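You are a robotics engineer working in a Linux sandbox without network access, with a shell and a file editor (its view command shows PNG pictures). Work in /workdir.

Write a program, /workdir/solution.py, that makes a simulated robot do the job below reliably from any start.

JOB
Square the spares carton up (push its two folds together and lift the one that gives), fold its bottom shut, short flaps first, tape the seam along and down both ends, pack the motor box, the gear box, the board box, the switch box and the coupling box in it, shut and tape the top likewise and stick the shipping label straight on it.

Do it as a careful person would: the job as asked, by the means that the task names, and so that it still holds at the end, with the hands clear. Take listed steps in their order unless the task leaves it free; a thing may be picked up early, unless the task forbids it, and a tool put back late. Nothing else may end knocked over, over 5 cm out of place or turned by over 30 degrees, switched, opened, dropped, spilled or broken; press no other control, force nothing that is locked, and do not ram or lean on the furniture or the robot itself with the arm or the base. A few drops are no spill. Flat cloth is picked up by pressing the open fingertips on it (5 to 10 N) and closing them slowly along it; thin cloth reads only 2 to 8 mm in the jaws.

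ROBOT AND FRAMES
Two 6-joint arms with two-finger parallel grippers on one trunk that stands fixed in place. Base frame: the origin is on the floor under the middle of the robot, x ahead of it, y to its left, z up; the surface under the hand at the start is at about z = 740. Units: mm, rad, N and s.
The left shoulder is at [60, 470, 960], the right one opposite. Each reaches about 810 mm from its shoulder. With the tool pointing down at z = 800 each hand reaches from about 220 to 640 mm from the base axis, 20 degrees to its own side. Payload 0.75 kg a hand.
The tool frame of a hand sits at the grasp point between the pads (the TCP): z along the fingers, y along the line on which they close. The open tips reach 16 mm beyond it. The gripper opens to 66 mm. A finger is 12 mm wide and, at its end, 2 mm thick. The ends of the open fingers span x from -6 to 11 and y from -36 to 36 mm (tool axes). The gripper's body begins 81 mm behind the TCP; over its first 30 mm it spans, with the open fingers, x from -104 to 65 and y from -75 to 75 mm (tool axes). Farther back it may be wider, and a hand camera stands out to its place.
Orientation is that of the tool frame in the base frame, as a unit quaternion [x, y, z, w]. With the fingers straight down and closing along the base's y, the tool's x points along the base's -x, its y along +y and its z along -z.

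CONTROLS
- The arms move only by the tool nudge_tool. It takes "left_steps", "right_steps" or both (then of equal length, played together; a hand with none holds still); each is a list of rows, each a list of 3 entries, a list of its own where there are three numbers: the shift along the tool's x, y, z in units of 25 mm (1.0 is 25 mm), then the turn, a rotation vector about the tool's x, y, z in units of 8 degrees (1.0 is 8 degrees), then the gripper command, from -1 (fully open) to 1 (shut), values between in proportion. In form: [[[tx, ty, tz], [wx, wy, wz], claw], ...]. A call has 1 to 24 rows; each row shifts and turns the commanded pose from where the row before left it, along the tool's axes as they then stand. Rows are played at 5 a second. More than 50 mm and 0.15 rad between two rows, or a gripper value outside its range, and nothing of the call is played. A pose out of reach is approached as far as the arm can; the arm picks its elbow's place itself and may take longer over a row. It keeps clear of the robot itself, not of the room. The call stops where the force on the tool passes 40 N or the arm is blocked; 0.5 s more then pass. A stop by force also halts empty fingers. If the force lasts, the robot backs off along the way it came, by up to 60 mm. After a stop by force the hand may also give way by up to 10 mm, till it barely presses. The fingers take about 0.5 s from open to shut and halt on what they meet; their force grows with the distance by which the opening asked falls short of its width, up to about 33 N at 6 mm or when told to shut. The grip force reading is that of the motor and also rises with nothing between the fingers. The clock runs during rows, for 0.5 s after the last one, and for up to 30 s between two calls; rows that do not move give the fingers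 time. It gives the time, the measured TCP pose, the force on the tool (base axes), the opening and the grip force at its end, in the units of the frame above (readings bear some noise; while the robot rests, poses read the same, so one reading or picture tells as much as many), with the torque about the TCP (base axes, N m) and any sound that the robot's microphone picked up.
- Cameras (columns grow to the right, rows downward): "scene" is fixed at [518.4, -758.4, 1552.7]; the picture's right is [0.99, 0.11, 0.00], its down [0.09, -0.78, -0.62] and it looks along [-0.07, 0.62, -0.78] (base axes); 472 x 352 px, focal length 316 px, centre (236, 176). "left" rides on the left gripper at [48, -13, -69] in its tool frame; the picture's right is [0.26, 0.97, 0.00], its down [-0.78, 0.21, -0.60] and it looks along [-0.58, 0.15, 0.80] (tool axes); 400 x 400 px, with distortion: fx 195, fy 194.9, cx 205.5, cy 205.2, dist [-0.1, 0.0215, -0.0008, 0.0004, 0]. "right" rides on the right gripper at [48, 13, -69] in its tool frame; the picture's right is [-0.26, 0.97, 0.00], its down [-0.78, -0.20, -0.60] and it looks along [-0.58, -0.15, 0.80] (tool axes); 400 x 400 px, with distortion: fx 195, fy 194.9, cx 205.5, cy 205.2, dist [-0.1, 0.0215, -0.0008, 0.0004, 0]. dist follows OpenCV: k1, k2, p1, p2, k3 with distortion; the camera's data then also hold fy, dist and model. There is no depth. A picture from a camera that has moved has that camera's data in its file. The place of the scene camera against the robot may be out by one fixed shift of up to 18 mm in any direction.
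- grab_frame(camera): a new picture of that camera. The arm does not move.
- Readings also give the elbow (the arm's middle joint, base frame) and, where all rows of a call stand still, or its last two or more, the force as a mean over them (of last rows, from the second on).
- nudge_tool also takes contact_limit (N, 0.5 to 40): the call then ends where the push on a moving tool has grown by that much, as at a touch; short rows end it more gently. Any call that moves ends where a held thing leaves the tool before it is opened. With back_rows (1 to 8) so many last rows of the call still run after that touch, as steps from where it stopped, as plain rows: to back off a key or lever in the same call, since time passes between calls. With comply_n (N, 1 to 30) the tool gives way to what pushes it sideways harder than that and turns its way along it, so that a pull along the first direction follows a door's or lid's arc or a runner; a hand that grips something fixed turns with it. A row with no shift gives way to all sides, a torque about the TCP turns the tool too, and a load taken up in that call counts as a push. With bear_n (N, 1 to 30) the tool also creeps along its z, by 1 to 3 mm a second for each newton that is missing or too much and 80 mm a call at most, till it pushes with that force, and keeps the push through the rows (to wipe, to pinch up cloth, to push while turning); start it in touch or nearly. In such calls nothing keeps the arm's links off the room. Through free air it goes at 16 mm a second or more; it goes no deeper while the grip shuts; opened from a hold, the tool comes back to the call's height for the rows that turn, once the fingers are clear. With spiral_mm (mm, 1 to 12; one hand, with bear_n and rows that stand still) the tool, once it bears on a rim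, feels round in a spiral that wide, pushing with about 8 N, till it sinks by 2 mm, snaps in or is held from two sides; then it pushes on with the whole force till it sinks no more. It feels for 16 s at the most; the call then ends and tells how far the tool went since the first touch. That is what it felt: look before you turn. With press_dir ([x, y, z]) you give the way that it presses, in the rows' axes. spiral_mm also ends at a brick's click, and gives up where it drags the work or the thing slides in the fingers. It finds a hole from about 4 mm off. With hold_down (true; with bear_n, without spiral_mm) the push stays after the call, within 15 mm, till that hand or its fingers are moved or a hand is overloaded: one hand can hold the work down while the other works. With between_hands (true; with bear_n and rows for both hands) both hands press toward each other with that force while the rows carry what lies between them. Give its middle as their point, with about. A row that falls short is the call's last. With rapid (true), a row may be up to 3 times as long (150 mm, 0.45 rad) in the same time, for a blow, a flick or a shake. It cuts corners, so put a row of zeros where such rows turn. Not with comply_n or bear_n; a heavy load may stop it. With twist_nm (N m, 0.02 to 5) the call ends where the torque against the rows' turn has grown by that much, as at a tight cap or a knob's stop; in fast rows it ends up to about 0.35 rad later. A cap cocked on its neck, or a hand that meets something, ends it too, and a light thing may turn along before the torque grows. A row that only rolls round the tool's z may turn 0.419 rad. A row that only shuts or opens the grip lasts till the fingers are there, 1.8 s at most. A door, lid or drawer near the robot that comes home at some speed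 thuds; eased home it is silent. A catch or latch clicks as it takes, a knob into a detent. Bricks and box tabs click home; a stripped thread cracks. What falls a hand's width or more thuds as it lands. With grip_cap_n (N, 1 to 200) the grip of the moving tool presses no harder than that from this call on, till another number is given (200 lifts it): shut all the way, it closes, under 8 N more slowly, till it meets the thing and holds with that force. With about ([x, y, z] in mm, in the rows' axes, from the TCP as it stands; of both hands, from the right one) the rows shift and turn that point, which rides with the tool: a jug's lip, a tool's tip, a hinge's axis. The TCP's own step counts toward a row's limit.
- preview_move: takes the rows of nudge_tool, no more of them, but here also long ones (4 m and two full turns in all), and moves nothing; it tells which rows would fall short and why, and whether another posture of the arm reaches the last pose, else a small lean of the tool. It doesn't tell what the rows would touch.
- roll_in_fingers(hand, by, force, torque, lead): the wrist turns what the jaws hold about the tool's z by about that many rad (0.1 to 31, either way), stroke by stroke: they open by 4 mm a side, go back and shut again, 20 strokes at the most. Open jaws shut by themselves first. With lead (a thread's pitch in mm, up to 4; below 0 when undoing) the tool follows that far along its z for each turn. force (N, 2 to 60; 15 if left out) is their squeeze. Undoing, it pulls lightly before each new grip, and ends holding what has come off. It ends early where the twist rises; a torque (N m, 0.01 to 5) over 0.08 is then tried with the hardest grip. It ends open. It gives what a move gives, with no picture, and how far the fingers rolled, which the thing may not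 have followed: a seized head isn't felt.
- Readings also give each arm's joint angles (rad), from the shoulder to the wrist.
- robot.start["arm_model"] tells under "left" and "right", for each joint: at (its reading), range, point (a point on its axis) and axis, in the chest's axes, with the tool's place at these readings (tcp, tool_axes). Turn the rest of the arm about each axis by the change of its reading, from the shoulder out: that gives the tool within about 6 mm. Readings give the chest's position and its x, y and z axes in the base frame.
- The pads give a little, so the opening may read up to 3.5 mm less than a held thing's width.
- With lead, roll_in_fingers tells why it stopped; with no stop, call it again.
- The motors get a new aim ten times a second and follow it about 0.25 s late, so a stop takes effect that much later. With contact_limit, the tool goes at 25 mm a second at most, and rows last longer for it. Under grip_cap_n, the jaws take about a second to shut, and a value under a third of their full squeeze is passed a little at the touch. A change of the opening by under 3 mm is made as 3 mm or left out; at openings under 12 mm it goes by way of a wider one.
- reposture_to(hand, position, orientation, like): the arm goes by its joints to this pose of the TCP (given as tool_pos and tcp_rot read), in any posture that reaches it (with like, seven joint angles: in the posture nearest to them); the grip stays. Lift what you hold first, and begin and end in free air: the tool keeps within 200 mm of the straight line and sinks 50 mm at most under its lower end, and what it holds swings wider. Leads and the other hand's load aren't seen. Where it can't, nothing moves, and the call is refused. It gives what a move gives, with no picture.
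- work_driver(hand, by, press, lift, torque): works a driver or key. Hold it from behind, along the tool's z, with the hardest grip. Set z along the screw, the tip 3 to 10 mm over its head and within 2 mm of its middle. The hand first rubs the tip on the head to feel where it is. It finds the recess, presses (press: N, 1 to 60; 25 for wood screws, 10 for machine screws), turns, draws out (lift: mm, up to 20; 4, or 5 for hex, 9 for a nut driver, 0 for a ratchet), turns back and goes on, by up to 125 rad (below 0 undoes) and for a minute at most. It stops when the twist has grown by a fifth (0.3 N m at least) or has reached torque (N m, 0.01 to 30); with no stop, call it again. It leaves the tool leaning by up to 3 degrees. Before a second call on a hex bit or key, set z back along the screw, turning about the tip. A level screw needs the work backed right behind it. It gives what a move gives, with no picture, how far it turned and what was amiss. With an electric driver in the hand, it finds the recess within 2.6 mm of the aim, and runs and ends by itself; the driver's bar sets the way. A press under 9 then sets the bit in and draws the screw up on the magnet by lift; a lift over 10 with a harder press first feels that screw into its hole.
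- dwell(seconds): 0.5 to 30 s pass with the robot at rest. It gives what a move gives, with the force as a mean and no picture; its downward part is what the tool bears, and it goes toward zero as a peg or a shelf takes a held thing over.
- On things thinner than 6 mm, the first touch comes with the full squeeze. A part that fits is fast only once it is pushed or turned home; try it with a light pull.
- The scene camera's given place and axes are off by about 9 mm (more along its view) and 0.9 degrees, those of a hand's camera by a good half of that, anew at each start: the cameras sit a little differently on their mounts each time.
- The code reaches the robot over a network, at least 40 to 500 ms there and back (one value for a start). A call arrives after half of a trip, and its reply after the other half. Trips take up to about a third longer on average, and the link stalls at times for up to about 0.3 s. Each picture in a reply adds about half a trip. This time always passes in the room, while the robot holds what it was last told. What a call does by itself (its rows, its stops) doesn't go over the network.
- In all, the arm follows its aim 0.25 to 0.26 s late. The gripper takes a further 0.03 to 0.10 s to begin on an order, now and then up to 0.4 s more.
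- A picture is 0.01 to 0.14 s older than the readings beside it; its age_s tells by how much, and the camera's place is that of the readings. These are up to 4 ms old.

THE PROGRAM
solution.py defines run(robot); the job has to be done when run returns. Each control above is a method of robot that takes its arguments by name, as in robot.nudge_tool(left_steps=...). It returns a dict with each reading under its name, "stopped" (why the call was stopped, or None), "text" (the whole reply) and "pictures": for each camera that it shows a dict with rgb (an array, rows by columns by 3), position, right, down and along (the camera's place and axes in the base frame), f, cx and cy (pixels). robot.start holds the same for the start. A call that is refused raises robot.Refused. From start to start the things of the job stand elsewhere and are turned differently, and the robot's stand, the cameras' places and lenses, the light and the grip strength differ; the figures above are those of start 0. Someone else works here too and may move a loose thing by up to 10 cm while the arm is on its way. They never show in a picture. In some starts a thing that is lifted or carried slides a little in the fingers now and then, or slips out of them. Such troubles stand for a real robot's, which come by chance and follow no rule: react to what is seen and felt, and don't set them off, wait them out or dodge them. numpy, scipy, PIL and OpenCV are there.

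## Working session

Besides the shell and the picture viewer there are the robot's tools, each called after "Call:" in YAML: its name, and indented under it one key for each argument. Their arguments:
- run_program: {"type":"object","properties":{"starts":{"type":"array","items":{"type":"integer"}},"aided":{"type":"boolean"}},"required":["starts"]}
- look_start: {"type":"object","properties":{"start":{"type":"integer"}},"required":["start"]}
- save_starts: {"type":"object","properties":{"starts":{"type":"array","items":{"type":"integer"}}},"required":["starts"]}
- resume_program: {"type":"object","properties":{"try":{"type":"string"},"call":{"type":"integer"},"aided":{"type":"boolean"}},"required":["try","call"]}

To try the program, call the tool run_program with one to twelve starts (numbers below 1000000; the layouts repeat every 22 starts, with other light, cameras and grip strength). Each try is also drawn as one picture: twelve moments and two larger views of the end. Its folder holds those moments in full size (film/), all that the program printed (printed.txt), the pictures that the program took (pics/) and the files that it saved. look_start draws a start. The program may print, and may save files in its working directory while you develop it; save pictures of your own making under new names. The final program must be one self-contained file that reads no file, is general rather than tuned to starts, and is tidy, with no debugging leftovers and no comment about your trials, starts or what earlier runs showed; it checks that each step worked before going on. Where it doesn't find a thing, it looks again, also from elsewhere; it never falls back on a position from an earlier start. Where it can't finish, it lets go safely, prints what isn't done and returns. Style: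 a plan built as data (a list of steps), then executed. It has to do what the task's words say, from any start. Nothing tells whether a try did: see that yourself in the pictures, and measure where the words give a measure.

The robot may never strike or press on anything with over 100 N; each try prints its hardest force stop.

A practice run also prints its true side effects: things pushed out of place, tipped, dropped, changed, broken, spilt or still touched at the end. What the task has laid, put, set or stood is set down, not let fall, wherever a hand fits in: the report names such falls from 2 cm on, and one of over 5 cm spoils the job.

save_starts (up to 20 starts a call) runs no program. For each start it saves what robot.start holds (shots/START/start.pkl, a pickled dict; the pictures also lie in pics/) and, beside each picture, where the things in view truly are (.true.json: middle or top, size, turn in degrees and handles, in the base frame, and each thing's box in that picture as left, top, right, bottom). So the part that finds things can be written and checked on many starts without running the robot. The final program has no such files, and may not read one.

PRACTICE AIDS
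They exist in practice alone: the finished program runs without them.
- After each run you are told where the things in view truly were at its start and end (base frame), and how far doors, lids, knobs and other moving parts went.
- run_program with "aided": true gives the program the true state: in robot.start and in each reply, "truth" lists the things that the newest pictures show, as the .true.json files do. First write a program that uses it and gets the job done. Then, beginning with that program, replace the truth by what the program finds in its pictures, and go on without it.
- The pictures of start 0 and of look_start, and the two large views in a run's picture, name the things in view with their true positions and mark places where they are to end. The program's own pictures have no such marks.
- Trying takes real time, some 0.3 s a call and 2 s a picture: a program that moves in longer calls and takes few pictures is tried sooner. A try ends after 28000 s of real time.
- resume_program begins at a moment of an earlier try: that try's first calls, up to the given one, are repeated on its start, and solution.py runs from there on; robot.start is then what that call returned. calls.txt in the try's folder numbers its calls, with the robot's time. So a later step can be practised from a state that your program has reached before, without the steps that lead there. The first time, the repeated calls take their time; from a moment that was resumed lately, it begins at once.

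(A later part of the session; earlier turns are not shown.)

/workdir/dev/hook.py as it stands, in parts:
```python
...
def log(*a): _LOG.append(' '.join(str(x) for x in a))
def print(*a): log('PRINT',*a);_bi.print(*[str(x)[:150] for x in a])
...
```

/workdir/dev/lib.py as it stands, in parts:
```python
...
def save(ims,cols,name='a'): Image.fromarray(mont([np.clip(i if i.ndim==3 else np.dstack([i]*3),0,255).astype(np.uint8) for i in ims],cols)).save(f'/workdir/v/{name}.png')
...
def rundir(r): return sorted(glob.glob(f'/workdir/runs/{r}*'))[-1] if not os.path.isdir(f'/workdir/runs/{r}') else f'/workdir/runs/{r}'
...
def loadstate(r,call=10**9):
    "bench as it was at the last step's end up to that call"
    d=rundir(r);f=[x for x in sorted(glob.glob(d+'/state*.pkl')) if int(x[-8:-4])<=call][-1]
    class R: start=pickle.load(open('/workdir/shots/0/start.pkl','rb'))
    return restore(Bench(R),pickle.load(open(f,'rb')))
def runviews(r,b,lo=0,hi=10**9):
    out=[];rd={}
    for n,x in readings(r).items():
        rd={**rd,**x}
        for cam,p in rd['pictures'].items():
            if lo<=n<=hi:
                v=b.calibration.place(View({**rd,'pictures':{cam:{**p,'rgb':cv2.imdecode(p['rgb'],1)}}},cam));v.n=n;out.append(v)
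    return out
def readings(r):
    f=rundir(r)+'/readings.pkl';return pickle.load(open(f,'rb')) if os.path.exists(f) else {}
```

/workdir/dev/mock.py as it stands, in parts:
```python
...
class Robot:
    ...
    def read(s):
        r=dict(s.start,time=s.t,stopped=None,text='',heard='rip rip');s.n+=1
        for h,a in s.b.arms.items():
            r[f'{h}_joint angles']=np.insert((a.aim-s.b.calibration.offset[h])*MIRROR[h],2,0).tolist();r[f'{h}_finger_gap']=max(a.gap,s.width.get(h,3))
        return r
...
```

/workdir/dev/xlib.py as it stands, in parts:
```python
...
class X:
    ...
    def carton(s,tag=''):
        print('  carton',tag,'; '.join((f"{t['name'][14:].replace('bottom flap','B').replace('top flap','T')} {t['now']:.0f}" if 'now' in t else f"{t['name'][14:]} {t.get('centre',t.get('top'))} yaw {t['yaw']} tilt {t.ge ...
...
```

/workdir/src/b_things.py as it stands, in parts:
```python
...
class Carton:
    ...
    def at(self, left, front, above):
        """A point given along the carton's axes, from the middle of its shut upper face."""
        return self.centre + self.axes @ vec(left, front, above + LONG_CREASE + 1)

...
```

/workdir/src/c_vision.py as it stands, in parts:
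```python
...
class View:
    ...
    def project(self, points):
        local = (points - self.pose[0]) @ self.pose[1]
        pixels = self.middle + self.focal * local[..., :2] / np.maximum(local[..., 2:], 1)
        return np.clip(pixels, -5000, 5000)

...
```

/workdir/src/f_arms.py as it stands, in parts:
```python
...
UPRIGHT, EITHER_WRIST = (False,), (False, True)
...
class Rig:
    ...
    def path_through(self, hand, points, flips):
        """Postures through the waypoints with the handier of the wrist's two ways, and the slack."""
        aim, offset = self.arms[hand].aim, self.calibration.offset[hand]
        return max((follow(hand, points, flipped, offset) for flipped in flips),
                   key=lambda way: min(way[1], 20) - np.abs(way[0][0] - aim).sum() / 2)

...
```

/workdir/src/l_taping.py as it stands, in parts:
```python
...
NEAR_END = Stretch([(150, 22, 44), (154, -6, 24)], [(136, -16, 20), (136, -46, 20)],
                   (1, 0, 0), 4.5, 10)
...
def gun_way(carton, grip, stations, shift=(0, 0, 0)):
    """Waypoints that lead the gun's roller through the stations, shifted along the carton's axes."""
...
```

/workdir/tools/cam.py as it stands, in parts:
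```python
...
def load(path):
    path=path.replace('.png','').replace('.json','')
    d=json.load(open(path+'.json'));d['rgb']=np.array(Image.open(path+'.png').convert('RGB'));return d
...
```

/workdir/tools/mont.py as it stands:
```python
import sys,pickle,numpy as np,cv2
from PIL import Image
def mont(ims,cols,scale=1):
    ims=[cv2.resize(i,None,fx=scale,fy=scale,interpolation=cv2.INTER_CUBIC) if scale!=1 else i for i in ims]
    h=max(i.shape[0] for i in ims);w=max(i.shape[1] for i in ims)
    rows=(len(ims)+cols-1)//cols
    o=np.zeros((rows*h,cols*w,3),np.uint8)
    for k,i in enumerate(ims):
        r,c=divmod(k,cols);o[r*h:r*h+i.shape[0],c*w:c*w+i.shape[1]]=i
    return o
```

```bash
cd /workdir; python - <<'E'
exec(open('/workdir/dev/lib.py').read())
ims=[]
for r,ns in (('110_start49',(279,286)),('110_start55',(278,285)),('110_start53',(579,587))):
    b=loadstate(r,ns[0])
    for n in ns:
        v=runviews(r,b,n,n)[0];c=v.project(b.carton.at(0,0,0)).astype(int)
        ims.append(cv2.resize(v.rgb[max(c[1]-75,0):c[1]+75,max(c[0]-85,0):c[0]+85],(510,450),interpolation=cv2.INTER_CUBIC))
save([ims[i] for i in (0,2,4,1,3,5)],3)
E
```

```text
(no output)
```

View /workdir/v/a.png

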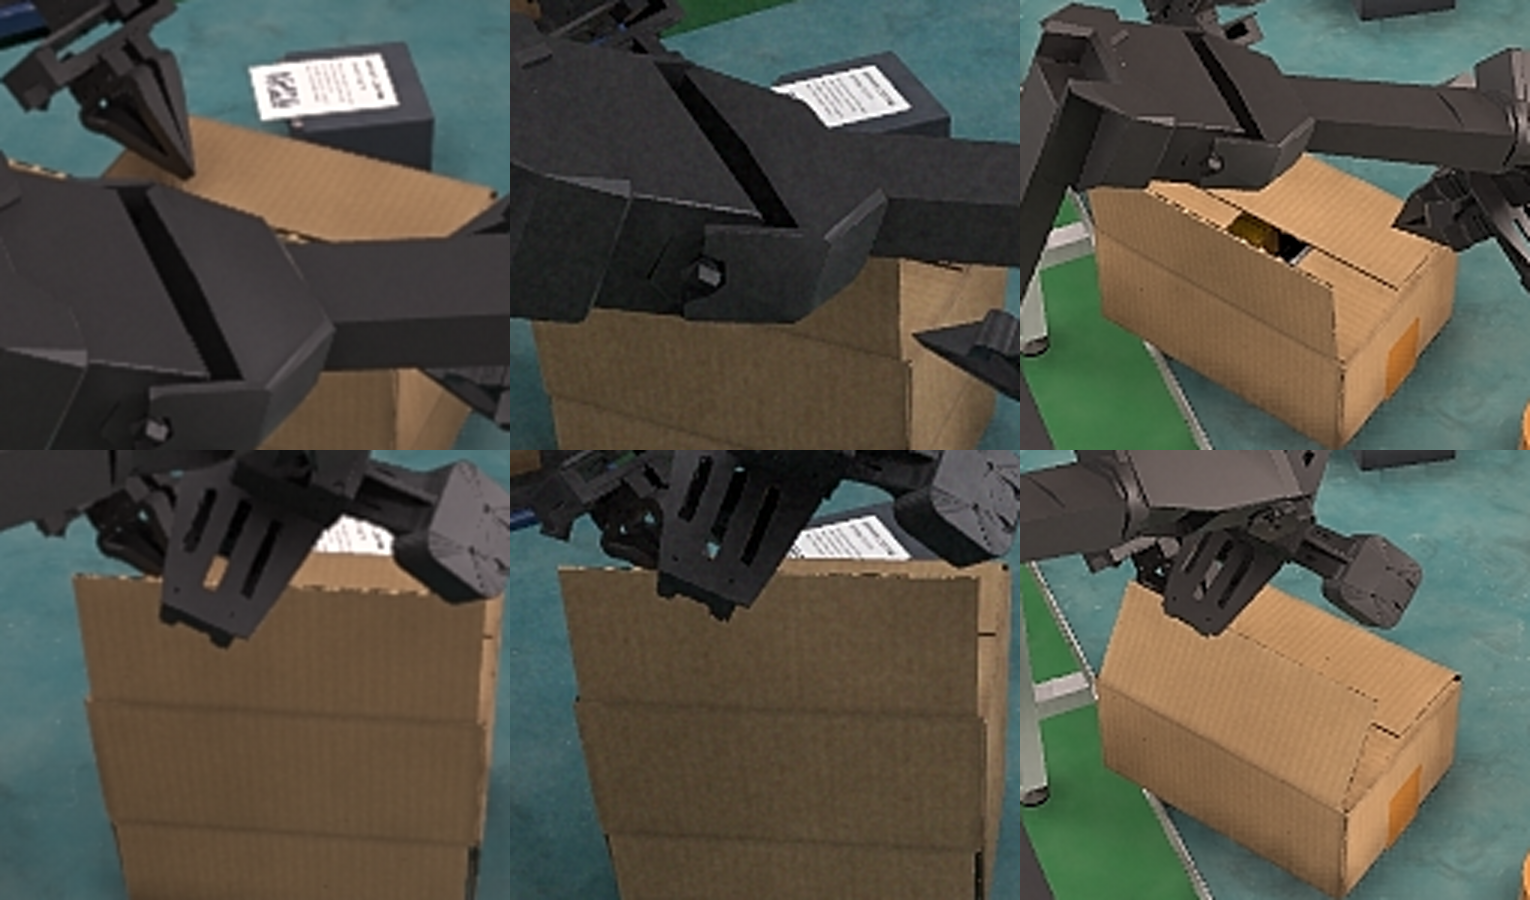

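```bash
cd /workdir; for s in 42 43 48; do echo == $s; n=$(grep -n "held thing left" runs/110_start$s/log.txt | grep -v PRINT | tail -1 | cut -d: -f1); sed -n "$((n-8)),$((n+3))p" runs/110_start$s/log.txt | cut -c1-200; done; echo; grep -n -B3 -A6 "lay_gun_down" runs/110_start51/log.txt | tail -22 | cut -c1-200
```

```text
== 42
#682 t1205 cut_tape:2524 | r lag(3,1,-4) r1 g22.1 F(0,0,0) est(0,0,-1) rd15
#683 t1207 cut_tape:2525 | l lag(1,1,-1) r0 g0.0 F(0,0,0) est(2,-3,0) rd6
   cpu 0 site [ 459.7 -204.2  123.7]
MARK 683
   RIPS 3 aside 0.0 grip [-61.   -4.2   9.8  52.2  -0.8]
    snap 684:  [518, -152, 792] y-58.0 t90; backB 90; backT 90; backW 92; frontB 90; frontT 90; leftB 90; leftT 90; leftW 88; rightT 90; rightW 88
== put the tape gun back () call 684 t1207
   >> heard: thud t 1220.7
#689 STOP ['travel:1286', 'enter:1293', 'lay_gun_down:2534'] stopped in row 15 (right hand): the held thing left the tool; the commanded pose [-0.1 -1.  -1.1]
PRINT trouble in "put the tape gun back": stopped in row 15 (right hand): the held thing left the tool; the commanded pose is now the measured one
PRINT trouble in "put the tape gun back": the tape gun is gone from the fingers
PRINT trouble in "put the tape gun back": the tape gun is gone from the fingers
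== 43
#622 t1206 cut_tape:2524 | r lag(1,0,-4) r1 g22.1 F(0,0,0) est(1,1,-2) rd13
#623 t1208 cut_tape:2525 | l lag(0,0,-1) r0 g0.0 F(0,0,0) est(1,-1,1) rd6
   cpu 0 site [ 440.7 -220.8  122.7]
MARK 623
   RIPS 3 aside 0.0 grip [-66.6  -2.9   3.3  38.9  -0.7]
    snap 624:  [512, -172, 792] y-56.0 t90; backB 90; backT 90; backW 92; frontB 90; frontT 90; leftB 90; leftT 90; leftW 88
== put the tape gun back () call 624 t1208
   >> heard: thud t 1221.0
#629 STOP ['travel:1286', 'enter:1293', 'lay_gun_down:2534'] stopped in row 7 (right hand): the held thing left the tool; the commanded pose  [ 1.2 -1.6  1.2]
PRINT trouble in "put the tape gun back": stopped in row 7 (right hand): the held thing left the tool; the commanded pose is now the measured one
PRINT trouble in "put the tape gun back": the tape gun is gone from the fingers
PRINT trouble in "put the tape gun back": the tape gun is gone from the fingers
== 48
#683 t1232 cut_tape:2524 | r lag(2,-1,-1) r0 g22.6 F(0,0,0) est(0,0,-2) rd15
#684 t1234 cut_tape:2525 | l lag(0,0,-1) r0 g0.0 F(0,0,0) est(0,0,0) rd6
   cpu 0 site [ 461.1 -200.6  124.2]
MARK 684
   RIPS 2 aside -9.0 grip [-56.7  -4.1   2.2  52.5   2.9]
    snap 685:  [520, -144, 792] y-54.0 t90; backB 90; backT 90; backW 92; frontB 90; frontT 90; leftB 90; leftT 90; leftW 88; rightT 90; rightW 88
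== put the tape gun back () call 685 t1234
   >> heard: thud t 1247.9
#690 STOP ['travel:1286', 'enter:1293', 'lay_gun_down:2534'] stopped in row 13 (right hand): the held thing left the tool; the commanded pose [-0.4  1.4 -0.4]
PRINT trouble in "put the tape gun back": stopped in row 13 (right hand): the held thing left the tool; the commanded pose is now the measured one
PRINT trouble in "put the tape gun back": the tape gun is gone from the fingers
PRINT trouble in "put the tape gun back": the tape gun is gone from the fingers

339-MARK 416
340-    snap 417:  [373, -229, 876] y-51.0 t90; frontB 90; rightB 90; rightW 88
341-== check the tape on the bottom () call 417 t879
342-  #418 see [ 438.8 -176.7  128.4   90. ] -> [ 438.9 -177.3  128.5   90. ] front [ 370.8 -231.5  877.5] | truth  [373, -229, 876] y-51.0 t90; frontB 90; rightB 90; rightW 88
343-   TAPEPIC 426 +++ +++ +++ +++ +++ ... | ... +++ +++ +++ +++ +++ | +++ +++ +++ +.+ +++ ... |
--
636-   RIPS 3 aside 0.0 grip [-55.   -2.3  -0.3  48.1  -0.5]
637-    snap 707:  [527, -161, 792] y-57.0 t90; backB 90; backT 90; backW 92; frontB 90; frontT 90; leftB 90; leftT 90; leftW 88; rightT 90; rightW 88
638-== put the tape gun back () call 707 t1464
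639:#712 t1481 lay_gun_down:2536 | r lag(2,2,0) r0 g21.7 F(0,0,0) est(-4,0,3) rd10
640:#713 t1482 settle:1207 lay_gun_down:2537 | r lag(3,4,0) r0 g21.7 F(0,0,0) est(-3,0,3) rd8
641:#714 t1484 settle:1207 lay_gun_down:2537 | r lag(1,0,0) r0 g21.7 F(0,0,0) est(-2,0,3) rd10
642:#715 t1487 lay_gun_down:2538 | r lag(-6,-5,-6) r1 g21.8 F(0,0,-4) est(0,0,-1) rd13
643:#716 t1489 lay_gun_down:2540 | r lag(-4,-3,-3) r1 g21.8 F(0,0,0) est(1,0,4) rd8
644:#717 t1490 grip:1195 lay_gun_down:2541 | r lag(-3,-4,-3) r1 g53.8 F(0,0,0) est(1,0,4) rd8
645:#718 t1492 lay_gun_down:2543 | r lag(0,0,-3) r0 g53.8 F(0,0,0) est(-4,0,6) rd6
646-   cpu 0 site [ 453.5 -209.8  123.1]
647-MARK 719
648-    snap 720:  [527, -161, 792] y-57.0 t90; backB 90; backT 90; backW 92; frontT 90; rightT 90; rightW 88
649-== check the tape on the top () call 720 t1492
650-  #721 see [ 453.6 -210.9  123.7   90. ] -> [ 453.2 -210.1  123.7   90. ] front [ 380.9 -258.3  791.5] | truth  [527, -161, 792] y-57.0 t90; backB 90; backT 90; backW 92; frontT 90; rightT 90; rig
651-   TAPEPIC 729 +++ +++ +++ +++ +++ ... | ... +++ +++ +++ +++ +++ | +++ +++ +++ +++ +++ ... |
```

```bash
cd /workdir; s=47; n=$(grep -n "cannot follow" runs/110_start$s/log.txt | head -1 | cut -d: -f1); sed -n "$((n-14)),$((n+3))p" runs/110_start$s/log.txt | cut -c1-220; echo; s=54;  n=$(grep -n "no room" runs/110_start$s/log.txt | head -1 | cut -d: -f1); sed -n "$((n-8)),$((n+1))p" runs/110_start$s/log.txt | cut -c1-260; cat src/y_site.py src/m_flip.py
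```

```text
#400 t726 lead:2474 | r lag(-4,1,-5) r1 g21.8 F(0,0,0) est(1,0,0) rd15
   cpu 1 site [ 448.7 -191.4  128.7]
MARK 400
   RIPS 11 aside 0.0 grip [-56.5  -0.9  -3.8  52.2  -1.4]
    snap 401:  [359, -221, 877] y-54.0 t90; backB 90; backT 3; backW 92; frontB 90; leftB 90; leftW 88; rightB 90
== tape the bottom () call 401 t726
#402 t729 lead:2474 | r lag(-3,-10,-9) r4 g21.8 F(0,0,0) est(1,1,0) rd12
#404 t731 lead:2474 | r lag(-4,-27,-23) r11 g21.8 F(0,0,0) est(1,3,0) rd13
#405 t732 settle:1207 roll_tape:2482 | r lag(1,-21,-26) r8 g21.8 F(0,0,0) est(0,3,2) rd8
#406 t733 settle:1207 roll_tape:2482 | r lag(1,-18,-16) r6 g21.8 F(0,0,0) est(0,3,3) rd10
#407 t734 settle:1207 roll_tape:2482 | r lag(-1,-21,-16) r7 g21.8 F(0,0,0) est(-1,4,4) rd9
#408 t736 lead:2474 | r lag(12,-1,28) r5 g21.8 F(3,-4,0) est(0,2,1) rd8
#409 t738 lead:2474 | r lag(13,11,36) r9 g21.8 F(3,-4,0) est(1,3,0) rd17
#410 t740 lead:2474 | r lag(7,27,37) r10 g21.8 F(0,0,0) est(-1,4,1) rd8
PRINT trouble in "tape the bottom": the right arm cannot follow its way
#412 t743 retreat:2246 | l lag(0,2,1) r0 g0.0 F(0,0,0) est(0,-1,-2) rd13
   cpu 0 site [ 448.7 -191.4  128.7]
MARK 413

    snap 366:  [415, -222, 876] y-42.0 t90
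== check the tape on the bottom () call 366 t717
  #370 see [ 469.  -157.4  136.8   90. ] -> [ 467.7 -160.4  137.1   90. ] front [ 408.5 -224.2  877.5] | truth  [415, -222, 876] y-42.0 t90; backB 90; backW 92; frontB 90; leftB 90; leftW 88; rightB 90; rightW 88
   TAPEPIC 377 ... +++ +++ +++ +++ ... | ... +++ +++ ++. ..+ +++ | +++ +++ +++ +++ +++ ... |
   cpu 2 site [ 441.2 -193.1  128.2]
MARK 377
    snap 378:  [415, -222, 876] y-42.0 t90; backB 90; backW 92; frontB 90; leftB 90; leftW 88; rightB 90; rightW 88
== choose a site for packing (True,) call 378 t741
PRINT trouble in "choose a site for packing": no room to stand the carton
   cpu 17 site [ 441.2 -193.1  128.2]


# ------------------------------------------------ steps: choosing the site

def site_jobs(bench, carton):
    """The work at a site, the likeliest to fail first: hand, waypoints and what they may touch."""
    site = (*carton.centre[:2], carton.yaw)
    yield 'right', gun_way(carton, GUN_CARRIED, TAPING), ('table', 'gun')
    yield 'left', left_closing_way(carton), ('table',)
    yield 'right', right_closing_way(carton.opened(90 if carton.shut_below else 54)), ('table',)
    yield 'right', front_flap_way(carton), ('table',)
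    for hand, way in flaring_ways(carton.opened(90 if carton.shut_below else 52), site).items():
        yield hand, way, ()
    if not carton.shut_below:
        yield 'right', bracing_way(carton), ()
        yield 'right', [drawn_back(front_flap_grip(carton), 60, OPEN), front_flap_grip(carton)], ()
    for hand, way in turning_ways(bench.carton if carton.shut_below else carton, site).items():
        yield hand, way[3:] if carton.shut_below else way[:4], ('table',)


def site_ease(bench, carton, floor):
    """The margin by which the carton can be worked on where it stands; floor cuts it short."""
    obstacles, skewed = bench.loose(['carton']) + [PLATFORM], 90 if carton.shut_below else 52
    ease = min(cell_value(bench.depth, corners(carton.blocks()[:4]).reshape(-1, 3)).min() + 38,
               room_between(carton.blocks(), obstacles) - 15,
               room_between(carton.opened(skewed).blocks(), obstacles))
    for hand, way, ignored in site_jobs(bench, carton):
        if ease <= floor:
            break
        if 'gun' in ignored:
            hold_gun(bench.arms[hand], GUN_CARRIED)
        ease = min(ease, bench.ease(hand, way, (), ('arm', 'carton', *ignored),
                                    UPRIGHT if 'gun' in ignored else EITHER_WRIST))
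        bench.arms[hand].hold(NOTHING)
    return ease


def label_ease(bench, carton, pinches, ease, floor):
    """What is left of a site's margin when the label has to be put on there too."""
    trial = copy.copy(bench)
    trial.things = dict(bench.things)
    trial.put_carton(replace(carton, upper=(90,) * 4))
    for margin, worth in ((15, np.inf), (9, 14), (4, 8)):
        if min(ease, worth) > floor and plan_label(trial, pinches, margin):
            return min(ease, worth)
    return ease - 40


def choose_site(bench, shut_below):
    """Find the place for the standing carton with the most room and reach for all the work."""
    best, site, pinches = -150.0, vec(450, -190, 120), label_pinches(bench)
    for scale in np.linspace(1, 0.1, 400):
        other = site + bench.random.normal(size=3) * scale * (40, 40, 10)
        carton = flared(Carton.standing(*other, shut_below=shut_below))
        ease = site_ease(bench, carton, best)
        if shut_below and ease > max(best, 0):
            ease = max(label_ease(bench, carton, pinches, ease, best), ease / 100)
        if ease > best:
            best, site = ease, other
    if best < -5:
        raise Failed('no room to stand the carton')
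    bench.site = site


# -------------------------------------------- steps: turning the carton over

TURNING_AXIS, TURNING_HEIGHT, SQUEEZE = -78.0, 180.0, 11.0


def turning_ways(carton, site, slant=24, first_dip=8):
    """Each hand's waypoints to squeeze the carton by its short walls and roll it onto the site.

    The left hand's two fingertips turn it; the right hand's shut ones are the pivot.
    """
    start = carton.at(0, 0, TURNING_AXIS)
    end = vec(*site[:2], TABLE - TURNING_AXIS)

    def grips(share, rise, clear, force):
        middle = start + (end - start) * share
        middle[2] += rise * (TABLE + TURNING_HEIGHT - middle[2])
        yaw = carton.yaw + (site[2] - carton.yaw) * share
        left, front, _ = yawed(yaw).T
        jaws = spin(left * -np.radians(15 + 180 * share)) @ front
        dip = (first_dip + (8 - first_dip) * share) * cos(180 * share)
        turner = axes_zy(-left * cos(dip) - cross(left, jaws) * sin(dip), jaws)
        pivot = axes_zx(heading(yaw - slant, 8), -UP)
        reach = left * (LENGTH / 2 + BOARD + clear)
        return (pushing(touching(middle + reach, left, turner, 60), -left * force),
                pushing(touching(middle - reach, -left, pivot, SHUT), left * force))

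    stages = [grips(0, 0, 30, 0), grips(0, 0, 5, 0), grips(0, 0, 0, SQUEEZE)]
    stages += [grips(share, 1, 0, SQUEEZE) for share in np.linspace(0, 1, 13)]
    stages += [grips(1, -0.04, 0, SQUEEZE), grips(1, 0, 5, 0), grips(1, 0, 30, 0)]
    return dict(zip(HANDS, map(list, zip(*stages))))


def turn_carton_over(bench):
    for hand in HANDS:
        bench.rest(hand)
    see_standing(bench)

    def ease(hand, **style):
        way = turning_ways(bench.carton, bench.site, **style)[hand]
        return min(8, bench.ease(hand, way, (), ('arm', 'carton', 'table')))

    style = (max((24, 32, 40), key=lambda slant: ease('right', slant=slant)),
             max((8, 14, 20), key=lambda dip: ease('left', first_dip=dip)))
    for hand, way in turning_ways(bench.carton, bench.site, *style).items():
        bench.enter(hand, way)
        bench.settle(hand)
    if see_standing(bench, ()) > 20:
        raise Failed('the carton has been moved')
    ways = turning_ways(bench.carton, bench.site, *style)

    def go(stages, stride):
        bench.together({hand: way[stages] for hand, way in ways.items()}, stride, 0.08)

    go(np.s_[:2], 10)
    go(np.s_[2:3], 5)
    if max(norm(bench.lag(hand)) for hand in HANDS) > 16:
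        raise Failed('the hands do not meet the carton as they should')
    go(np.s_[3:4], 7)
    go(np.s_[4:-3], 12)
    go(np.s_[-3:-2], 7)
    go(np.s_[-2:], 6)
    bench.put_carton(Carton.standing(*bench.site, shut_below=True))
    for hand in HANDS:
        bench.rest(hand)
    see_standing(bench)
```

```bash
cd /workdir; for s in 42 43 48 51 52; do echo $s; grep "RIPS" runs/110_start$s/log.txt | cut -c1-100; done; grep -h RIPS runs/10[89]*/log.txt | awk 'NR%3==0' | cut -c1-70 | paste - - ; grep -l "held thing left" runs/10[2-9]*/log.txt | wc -l; grep "STOP.*held thing left" runs/10[4-9]*/log.txt runs/110*/log.txt | sed 's/stopped in.*//' | cut -c6-150
```

```text
42
   RIPS 2 aside 0.0 grip [-49.2   0.1  -6.7  53.6  -0.6]
   RIPS 12 aside 0.0 grip [-51.1   0.2  -6.9  53.8  -1. ]
   RIPS 2 aside 0.0 grip [-56.9  -1.8  -1.4  52.1  -1.5]
   RIPS 3 aside 0.0 grip [-50.   -0.3  -0.7  57.   -1. ]
   RIPS 11 aside 0.0 grip [-51.2  -0.1  -1.3  56.3  -1. ]
   RIPS 3 aside 0.0 grip [-61.   -4.2   9.8  52.2  -0.8]
43
   RIPS 2 aside 0.0 grip [-47.5   0.5  -3.6  39.6  -0.3]
   RIPS 12 aside 0.0 grip [-52.4  -0.2  -2.5  41.7  -1.7]
   RIPS 2 aside 0.0 grip [-58.   -2.9   4.8  40.4  -1.8]
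   RIPS 3 aside 0.0 grip [-58.8   0.2  -3.5  42.1  -0.3]
   RIPS 11 aside 0.0 grip [-61.6   0.1  -4.   43.3  -1.3]
   RIPS 3 aside 0.0 grip [-66.6  -2.9   3.3  38.9  -0.7]
48
   RIPS 3 aside 0.0 grip [-48.8  -0.7  -5.1  53.6  -0.6]
   RIPS 12 aside 0.0 grip [-53.3  -1.3  -3.   52.7  -1.2]
   RIPS 3 aside 0.0 grip [-54.3  -1.7  -2.1  52.5  -0.9]
   RIPS 4 aside 0.0 grip [-48.8  -0.9  -3.1  54.6  -1. ]
   RIPS 10 aside 0.0 grip [-51.6  -1.2  -2.2  52.6  -1.1]
   RIPS 2 aside -9.0 grip [-56.7  -4.1   2.2  52.5   2.9]
51
   RIPS 2 aside 0.0 grip [-48.1  -0.7  -3.8  45.7  -0.7]
   RIPS 11 aside 0.0 grip [-52.5  -1.   -2.4  46.5  -1.1]
   RIPS 2 aside 0.0 grip [-51.9  -1.4  -1.3  45.7  -0.7]
   RIPS 3 aside 0.0 grip [-49.7  -0.6  -5.1  53.   -0.4]
   RIPS 11 aside 0.0 grip [-55.8  -1.9  -1.4  49.8  -1.1]
   RIPS 3 aside 0.0 grip [-55.   -2.3  -0.3  48.1  -0.5]
52
   RIPS 3 aside 0.0 grip [-51.   -1.   -3.9  53.2  -1.1]
   RIPS 11 aside 0.0 grip [-51.8  -0.6  -4.6  53.5  -1.1]
   RIPS 2 aside 0.0 grip [-54.4  -1.4  -2.2  52.8  -1.2]
   RIPS 4 aside 0.0 grip [-48.3  -0.9  -2.7  54.6  -1.2]
   RIPS 11 aside 0.0 grip [-50.1  -0.9  -2.5  53.3  -1.2]
   RIPS 2 aside 0.0 grip [-52.1  -1.8  -0.1  52.   -1.1]
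   RIPS 12 aside 0.0 grip [-51.7  -0.2  -5.7  53.2  -0.6]	   RIPS 14 aside 0.0 grip [-49.8  -0.3  -6.   50.1  -0.5]
   RIPS 2 aside 0.0 grip [-47.7  -0.1  -5.9  52.9  -0.4]	   RIPS 3 aside 0.0 grip [-47.5  -0.1  -6.6  53.   -0.3]
   RIPS 3 aside 0.0 grip [-51.6  -0.4  -6.   52.5  -1. ]	   RIPS 1 aside 0.0 grip [-56.5   0.3 -10.6  54.2  -7.5]
   RIPS 2 aside 0.0 grip [-53.   -1.   -6.   50.5  -1. ]	   RIPS 4 aside -9.0 grip [-53.8  -3.5  -3.4  50.8   3.6]
   RIPS 3 aside 0.0 grip [-51.5  -2.   -4.1  50.3   0.2]	   RIPS 2 aside 0.0 grip [-56.6  -3.3  -2.8  49.6  -0.3]
   RIPS 3 aside 0.0 grip [-54.   -3.4  -2.3  46.2  -0. ]	   RIPS 2 aside 0.0 grip [-54.1  -1.4  -1.   42.4  -1. ]
   RIPS 3 aside 0.0 grip [-62.8  -2.2  -1.5  48.5  -0.6]	   RIPS 2 aside 0.0 grip [-50.9  -0.6   0.8  35.6  -1. ]
   RIPS 2 aside 0.0 grip [-53.3  -0.9  -1.6  35.   -0.8]	   RIPS 2 aside 0.0 grip [-58.2  -3.   -0.2  52.7  -0.3]
   RIPS 3 aside 0.0 grip [-56.3  -3.    2.7  52.4  -0.4]	   RIPS 3 aside 0.0 grip [-47.5   0.   -2.5  35.   -0.6]
   RIPS 2 aside 0.0 grip [-44.4  -0.3  -2.5  41.4  -0.4]	   RIPS 2 aside 0.0 grip [-51.8  -0.7  -1.1  38.2  -0.8]
   RIPS 2 aside 0.0 grip [-48.9  -0.6  -2.5  37.8  -0.3]	   RIPS 2 aside 0.0 grip [-55.4  -1.7 -10.   49.   -0.4]
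   RIPS 3 aside 0.0 grip [-50.7  -1.8  -6.5  44.8  -0.7]	   RIPS 12 aside 0.0 grip [-48.8  -0.1  -8.1  51.3  -0.4]
   RIPS 12 aside 0.0 grip [-52.4  -0.7  -5.1  51.6  -1.2]	   RIPS 11 aside 0.0 grip [-49.5   0.3  -5.9  53.3  -0.8]
   RIPS 12 aside 0.0 grip [-50.8   0.1  -6.2  50.6  -0.5]	   RIPS 16 aside 0.0 grip [-47.3   0.1  -7.5  51.1  -0.5]
   RIPS 16 aside 0.0 grip [-48.1  -0.2  -5.5  48.2  -0.3]	   RIPS 12 aside 0.0 grip [-50.9  -0.3  -6.6  51.   -1.3]
17
104_start18/log.txt:#338 STOP ['fold_back_flap:2108'] 
105_start1/log.txt:#278 STOP ['fold_back_flap:2200'] 
105_start12/log.txt:#149 STOP ['travel:1248', 'enter:1255', 'bring_box:1601'] 
105_start20/log.txt:#259 STOP ['fold_back_flap:2200'] 
105_start8/log.txt:#623 STOP ['fold_back_flap:2200'] 
108_start25/log.txt:#294 STOP ['fold_back_flap:2228'] 
108_start27/log.txt:#279 STOP ['fold_back_flap:2228'] 
108_start31/log.txt:#578 STOP ['fold_back_flap:2228'] 
108_start33/log.txt:#250 STOP ['fold_back_flap:2228'] 
108_start35/log.txt:#251 STOP ['fold_back_flap:2228'] 
108_start37/log.txt:#155 STOP ['take_box:1610', 'carry_box:1639', 'park_boxes:1777'] 
109_start28/log.txt:#285 STOP ['take_gun:2413'] 
109_start32/log.txt:#565 STOP ['fold_back_flap:2255'] 
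109_start38/log.txt:#382 STOP ['fold_back_flap:2255'] 
109_start40/log.txt:#450 STOP ['take_box:1619', 'carry_box:1648', 'pack_box:2677'] 
110_start42/log.txt:#157 STOP ['take_box:1633', 'carry_box:1662', 'park_boxes:1800'] 
110_start42/log.txt:#689 STOP ['travel:1286', 'enter:1293', 'lay_gun_down:2534'] 
110_start43/log.txt:#629 STOP ['travel:1286', 'enter:1293', 'lay_gun_down:2534'] 
110_start45/log.txt:#284 STOP ['fold_back_flap:2279'] 
110_start48/log.txt:#65 STOP ['travel:1286', 'enter:1293', 'bring_box:1644'] 
110_start48/log.txt:#690 STOP ['travel:1286', 'enter:1293', 'lay_gun_down:2534'] 
110_start52/log.txt:#297 STOP ['fold_back_flap:2279'] 
110_start53/log.txt:#569 STOP ['fold_back_flap:2279'] 
```

```bash
cd /workdir; python - <<'E'
exec(open('/workdir/dev/lib.py').read())
ims=[]
for r,n in (('110_start42',689),('110_start43',629),('110_start48',690),('110_start51',712)):
    b=loadstate(r,n-1);V=[v for v in runviews(r,b,n-60,n) if v.camera=='right'];print([v.n for v in V])
    ims+=[cv2.resize(V[0].rgb,(380,380)),cv2.resize(V[-1].rgb,(380,380))]
save(ims[::2]+ims[1::2],4)
E
```

```text
[636, 647, 655, 664, 672, 686]
[569, 574, 583, 594, 601, 607, 614, 626]
[637, 647, 655, 661, 668, 674, 687]
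[655, 665, 673, 681, 688, 697, 709]
```

View /workdir/v/a.png

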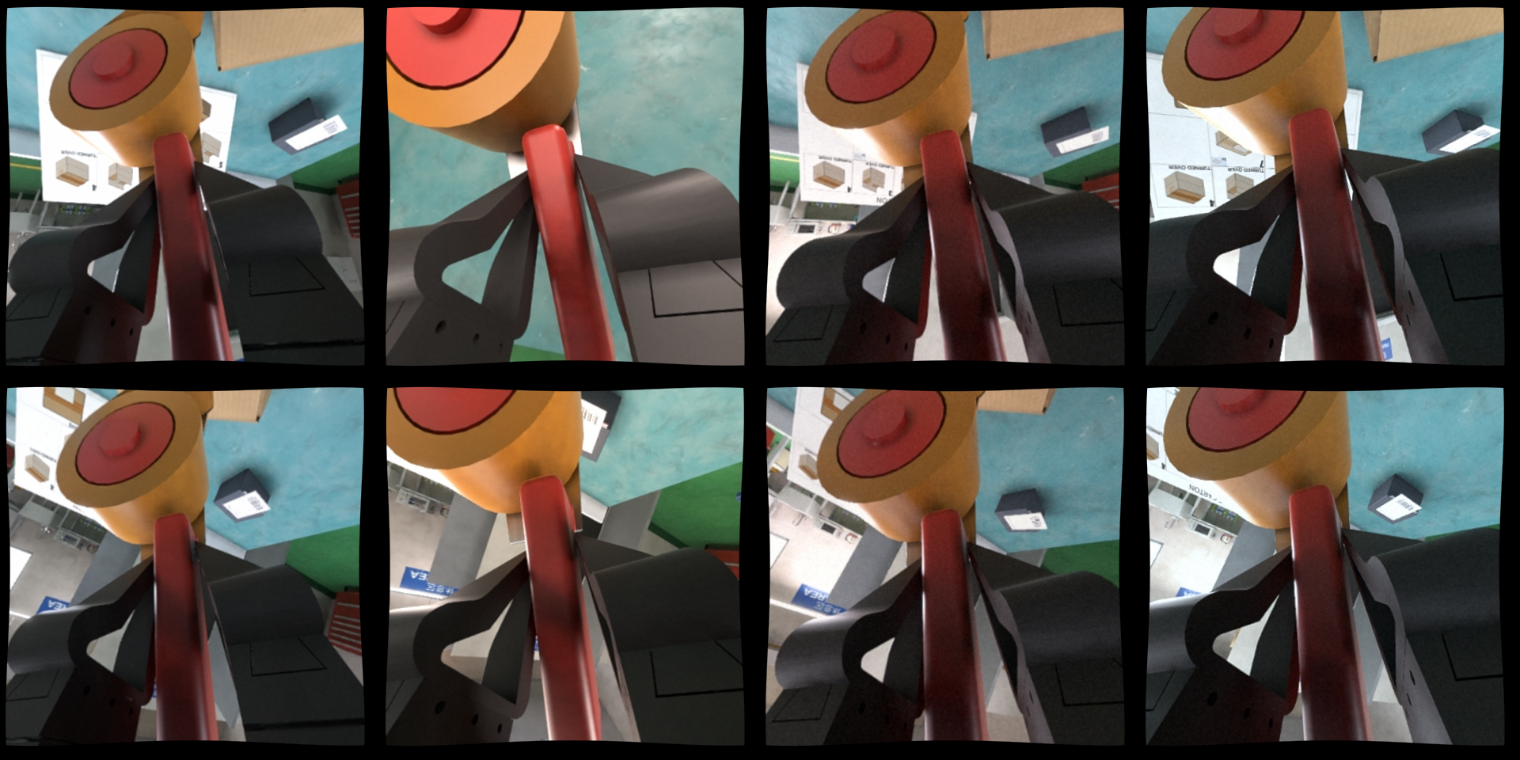

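```bash
cd /workdir; python - <<'E'
exec(open('/workdir/dev/lib.py').read())
import re
for d in sorted(glob.glob('runs/10[89]*')+glob.glob('runs/110*')):
    L=open(d+'/log.txt').read();r=d[5:];out=[]
    for m in re.finditer(r'== put the tape gun back.*?MARK (\d+)',L,re.S):
        b=loadstate(r,int(m[1]));out.append(f"{b.gun_grip} {'DROP' if 'left the tool' in m[0] else ''}")
    g=re.findall(r'grasp',L)
    if out: print(r,*out)
for r,n in (('110_start42',689),('110_start43',629),('110_start48',690)):
    R=readings(r);b=loadstate(r,n-1)
    for k in range(n-4,n+1): x=R[k];print(k,x['time'],x.get('right_tool_pos'),x.get('right_finger_gap'),x.get('right_grasp_force'),Rotation.from_quat(x['right_tcp_rot']).as_matrix()[:,2].round(2) if 'right_tcp_rot' in x else '')
    print(b.gun_home)
E
grep -h "grasp_force\|grip" runs/110_start42/calls.txt | head -3; sed -n 685,692p runs/110_start42/calls.txt | cut -c1-200
```

```text
108_start27 [-53.1  -1.1  -5.4  53.8   2.5]  [-51.2  -1.9  -6.4  52.1   4.3] 
108_start29 [-56.2  -2.4  -2.7  51.9   1.5]  [-55.5  -2.8  -3.5  49.7   1.7] 
108_start31 [-57.7  -1.7  -3.9  51.    1.3] 
108_start33 [-54.3  -1.4  -4.8  50.    0.6] 
108_start35 [-49.4  -0.5  -9.3  53.8   5.3]  [-51.1  -0.5  -9.   54.4   4.5] 
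108_start36 [-54.3  -1.4  -5.1  50.6   1.4]  [-54.   -2.   -4.8  47.9   2. ] 
108_start37 [-53.   -1.2  -2.4  43.1   1.1]  [-65.9  -1.3  -3.7  50.4   0.7] 
108_start39 [-54.8  -1.   -1.1  38.5   0.4]  [-54.4  -1.   -0.9  34.8   2.1] 
108_start46 [-58.2  -2.1  -1.   53.    1.2]  [-56.9  -2.8   1.1  54.8   4.2] 
109_start25 [-48.9  -0.3  -1.6  35.6   1.9]  [-46.3  -0.5  -0.7  40.6   1.8] 
109_start26 [-50.2  -0.7  -3.2  39.4   1.7]  [-55.4  -0.7  -3.1  39.6   1.3] 
109_start28 [-58.5  -2.   -7.1  47.8   0.6]  [-52.7  -2.4  -4.4  44.5   1.1] 
109_start32 [-52.2  -1.7  -7.2  52.5   2.4] 
109_start33 [-54.4  -1.6  -3.4  51.1   0.8] 
109_start40 [-51.1  -0.7  -3.2  52.2   1.9]  [-57.3  -0.5  -4.8  51.9   1. ] 
109_start41 [-48.5  -0.8  -6.1  50.5   2.6]  [-49.1  -1.2  -3.6  46.4   2.9] 
109_start44 [-52.5  -1.   -5.8  50.9   0.1] 
110_start42 [-55.6  -1.6  -2.4  52.3   0.2]  [-54.1  -1.8   1.7  55.7   2.4] DROP
110_start43 [-53.2  -0.9  -1.   41.1   1.2]  [-62.7  -0.9  -2.1  42.3   2.3] DROP
110_start48 [-55.4  -2.3  -1.4  52.5   1.8]  [-55.6  -3.1   0.4  53.9   3. ] DROP
110_start50 [-53.   -0.9  -5.3  49.7   0.8] 
110_start51 [-55.6  -2.9   1.6  44.7   2.3]  [-58.   -3.5   0.7  49.4   1.6] 
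110_start52 [-54.1  -1.8  -2.3  53.1   1.4]  [-51.8  -1.8  -0.5  52.6   0.8] 
110_start53 [-57.5  -1.5  -3.8  52.6   1.6] 
110_start54 [-57.1  -1.2  -9.1  52.2   3.3] 
685 1210.7 [372.4, -100.5, 1099.7] 22.1 32.6 [ 0.7 -0.  -0.7]
685 1210.7 s nudge_tool
686 1210.8 s grab_frame
687 1216.7 s nudge_tool
688 1220.7 s nudge_tool
689 1221.8 s nudge_tool
690 1222.7 s reposture_to
691 1228.1 s nudge_tool
692 1229.2 s nudge_toolTraceback (most recent call last):
  File "<stdin>", line 11, in <module>
KeyError: 'time'
```

```bash
cd /workdir; python - <<'E'
exec(open('/workdir/dev/lib.py').read())
np.set_printoptions(precision=2)
for r,n in (('110_start42',689),('110_start43',629),('110_start48',690),('110_start52',None),('110_start51',711)):
    R=readings(r)
    if n is None:
        import re;n=int(re.findall(r'#(\d+) t\d+ lay_gun_down:2536',open(rundir(r)+'/log.txt').read())[-1])-1
    b=loadstate(r,n-1);print(r,b.gun_home,b.gun_grip)
    for k in range(n-4,n+1):
        x=R[k]
        if 'right_tcp_rot' in x: print('  ',k,x['time'],x.get('right_tool_pos'),x.get('right_finger_gap'),x.get('right_grasp_force'),Rotation.from_quat(x['right_tcp_rot']).as_matrix()[:,2],x['right_contact_force'],x.get('heard'))
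E
```

```text
110_start42 [ 473.07 -648.33   11.09] [-60.96  -4.18   9.81  52.23  -0.83]
   685 1210.7 [372.4, -100.5, 1099.7] 22.1 32.6 [ 0.7  -0.03 -0.71] [3.4, 10.2, -2.9] None
   687 1216.7 [470.4, -423.1, 994.1] 21.6 32.9 [ 0.36  0.52 -0.77] [0.2, 0.1, 0.6] None
   688 1220.7 [429.8, -685.6, 886.4] 0.0 26.2 [ 0.84  0.17 -0.52] [-0.1, -1.0, -1.1] thud
   689 1221.8 [429.8, -685.6, 886.4] 0.0 26.1 [ 0.84  0.17 -0.52] [1.0, -0.2, 0.0] None
110_start43 [ 470.89 -746.64   10.13] [-66.58  -2.88   3.33  38.86  -0.73]
   625 1212.0 [362.8, -116.9, 1103.4] 22.1 33.4 [ 0.8   0.16 -0.57] [3.6, 9.6, -2.6] None
   627 1218.3 [493.0, -583.6, 1005.8] 21.8 32.8 [ 0.55  0.17 -0.82] [1.3, 0.1, 0.7] None
   628 1221.0 [440.3, -754.7, 999.9] 0.0 25.1 [ 0.76  0.03 -0.64] [1.2, -1.6, 1.2] thud
   629 1222.2 [440.3, -754.7, 999.8] 0.0 25.3 [ 0.76  0.03 -0.64] [1.7, -1.6, 0.1] None
110_start48 [ 523.94 -600.29   10.37] [-56.69  -4.1    2.18  52.47   2.88]
   686 1238.0 [375.3, -96.5, 1106.8] 22.6 21.5 [ 0.76 -0.01 -0.64] [3.4, 11.2, -2.4] None
   688 1244.0 [489.3, -397.5, 1001.2] 22.2 21.2 [ 0.48  0.56 -0.68] [1.1, -1.0, 0.2] None
   689 1247.9 [476.8, -624.2, 889.7] 0.0 16.3 [ 0.81  0.2  -0.55] [-0.4, 1.4, -0.4] thud
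   690 1249.0 [476.8, -624.2, 889.7] 0.0 16.5 [ 0.81  0.2  -0.55] [0.1, 1.0, 0.1] None
110_start52 [ 530.03 -594.37   11.04] [-52.07  -1.81  -0.13  52.01  -1.13]
   678 1128.1 [380.3, -116.1, 1095.1] 21.8 32.9 [ 0.71 -0.02 -0.7 ] [4.2, 10.2, -2.0] None
   680 1133.9 [490.4, -361.1, 978.2] 21.8 33.2 [ 0.38  0.57 -0.73] [0.8, 0.4, 0.5] None
   681 1137.1 [482.1, -624.5, 874.1] 21.8 33.0 [ 0.8   0.16 -0.58] [0.6, -0.2, 0.7] None
110_start51 [ 519.08 -595.91   11.27] [-55.04  -2.3   -0.35  48.09  -0.53]
   708 1468.6 [385.0, -99.8, 1101.7] 22.1 25.8 [ 0.76  0.06 -0.64] [3.8, 10.4, -3.2] None
   710 1475.3 [494.3, -456.6, 1061.6] 21.7 25.0 [ 0.72  0.4  -0.57] [8.9, -1.8, -3.2] None
   711 1478.8 [468.4, -629.7, 866.5] 21.7 25.0 [ 0.74  0.15 -0.66] [-3.6, 4.5, -1.4] None
```

```bash
cd /workdir; sed -n '/^def follow/,/^def /p' src/a_geometry.py; grep -n "LOWEST\|HIGHEST\|CRANK\|REACH" src/a_geometry.py | head; python - <<'E'
exec(open('/workdir/dev/lib.py').read())
np.set_printoptions(precision=2)
r='110_start47';R=readings(r);M=pickle.load(open(rundir(r)+'/moves.pkl','rb'))
for m in M:
    if 398<=m['n']<=410 and m['hand']=='right': print(m['n'],'aim',m['aim'],'got',m['after']+m['offset'],[l for l in R[m['n']]['text'].split('\n') if 'reach' in l or 'short' in l or 'limit' in l])
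b=loadstate(r,400);print(b.gun_grip,b.carton.centre,b.carton.yaw)
for st in (0,3,6,9,12,15):
    p,s=b.path_through('right',gun_way(b.carton,b.gun_grip,[(a,c,d+st) for a,c,d in NEAR_END.approach+NEAR_END.stations]),UPRIGHT);print(st,s,p[-1],p[:,4].min())
r='110_start51';M=pickle.load(open(rundir(r)+'/moves.pkl','rb'))
for m in M:
    if 395<=m['n']<=406 and m['hand']=='right': print(m['n'],m['where'][0],'aim',m['aim'])
E
```

```text
def follow(hand, poses, flipped, offset):
    """Postures along straight moves through the poses, and about how many mm they have to spare."""
    fine = [poses[0]] + [p for a, b in zip(poses, poses[1:]) for p in between(a, b, 30, 0.15)]
    path, spans = zip(*(inverse(hand, pose, flipped) for pose in fine))
    path = np.array(path)
    jump = np.abs(np.diff(path, axis=0)).max(initial=0)
    read = path - offset
    spare = min((read - LOWEST).min() - 0.03, (HIGHEST - read).min() - 0.03,
                np.abs(read[:, 4]).min() - 0.12, 0.8 - jump)
    return path, min(spare * 200, REACH - max(spans))


def joint_torques(hand, q, forces):
177:UPPER_ARM, FOREARM, HAND_LENGTH, CRANK = 305.9, 300.0, 199.7, 0.1974
178:REACH = 600.0
179:LOWEST = vec(-3.054, -1.815, 0.035, -3.054, -1.833, -3.054)
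180:HIGHEST = vec(3.054, 1.222, 3.107, 3.054, 2.199, 3.054)
197:    elbow = SHOULDER[hand] + (waist @ turn(1, q[..., 1] + CRANK))[..., 2] * UPPER_ARM
219:    waist, shoulder = np.arctan2(wrist[1], wrist[0]), slope - inner - CRANK
236:    spare = min((read - LOWEST).min() - 0.03, (HIGHEST - read).min() - 0.03,
238:    return path, min(spare * 200, REACH - max(spans))
398 aim [ 1.05  0.13  1.3  -0.52  1.21  0.4 ] got [ 1.05  0.13  1.3  -0.51  1.21  0.39] []
399 aim [ 1.19  0.25  1.15 -0.59  1.32  0.48] got [ 1.18  0.25  1.15 -0.6   1.33  0.48] []
400 aim [ 1.19  0.26  1.09 -0.59  1.37  0.45] got [ 1.19  0.27  1.09 -0.58  1.37  0.45] []
402 aim [ 1.5   0.93  0.35 -1.07  1.79  0.27] got [ 1.5   0.94  0.39 -1.06  1.8   0.25] []
404 aim [ 1.51  1.05  0.23 -1.13  1.82  0.21] got [ 1.51  1.08  0.34 -1.13  1.84  0.16] []
405 aim [ 1.51  1.05  0.23 -1.13  1.82  0.21] got [ 1.5   1.07  0.35 -1.13  1.82  0.2 ] []
406 aim [ 1.51  1.05  0.23 -1.13  1.82  0.21] got [ 1.5   1.03  0.37 -1.13  1.82  0.23] []
407 aim [ 1.51  1.05  0.23 -1.13  1.82  0.21] got [ 1.51  1.03  0.38 -1.13  1.82  0.22] []
408 aim [ 1.5   0.95  0.48 -1.14  1.77  0.3 ] got [ 1.48  0.91  0.41 -1.15  1.78  0.3 ] []
409 aim [ 1.52  0.99  0.54 -1.16  1.75  0.37] got [ 1.49  1.    0.34 -1.18  1.78  0.33] []
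410 aim [ 1.51  0.94  0.53 -1.09  1.74  0.39] got [ 1.5   0.94  0.35 -1.1   1.75  0.38] []
[-56.53  -0.92  -3.8   52.2   -1.4 ] [ 434.06 -171.03  877.5 ] 125.32904913221846
0 -25.264372662201595 [ 1.55  1.24  0.2  -1.3   1.84  0.18] 1.7972419839773894
3 -21.477475109294005 [ 1.54  1.15  0.32 -1.25  1.81  0.25] 1.744243175016619
6 -17.45705397358813 [ 1.53  1.05  0.47 -1.2   1.77  0.33] 1.701557796101517
9 -13.209648245767312 [ 1.52  0.97  0.57 -1.16  1.74  0.39] 1.6607939565558256
12 -8.742274610271693 [ 1.51  0.9   0.65 -1.12  1.71  0.43] 1.6202678587531842
15 -4.06243766558282 [ 1.5   0.84  0.72 -1.08  1.67  0.47] 1.5793681143565526
395 settle:1207 aim [ 1.59  0.87  0.86 -1.3   1.64  0.44]
396 settle:1207 aim [ 1.59  0.87  0.86 -1.3   1.64  0.44]
397 lead:2474 aim [ 1.58  0.81  0.97 -1.3   1.61  0.49]
398 lead:2474 aim [ 1.58  0.85  1.   -1.3   1.59  0.56]
399 lead:2474 aim [ 1.59  0.9   0.91 -1.29  1.62  0.51]
400 cut_tape:2524 aim [ 1.27  0.2   1.17 -0.84  1.34  0.37]
401 cut_tape:2524 aim [ 1.19  0.13  1.23 -0.77  1.28  0.32]
406 travel:1286 aim [-0.1  -0.18  1.9   0.74  0.77  0.93]
```

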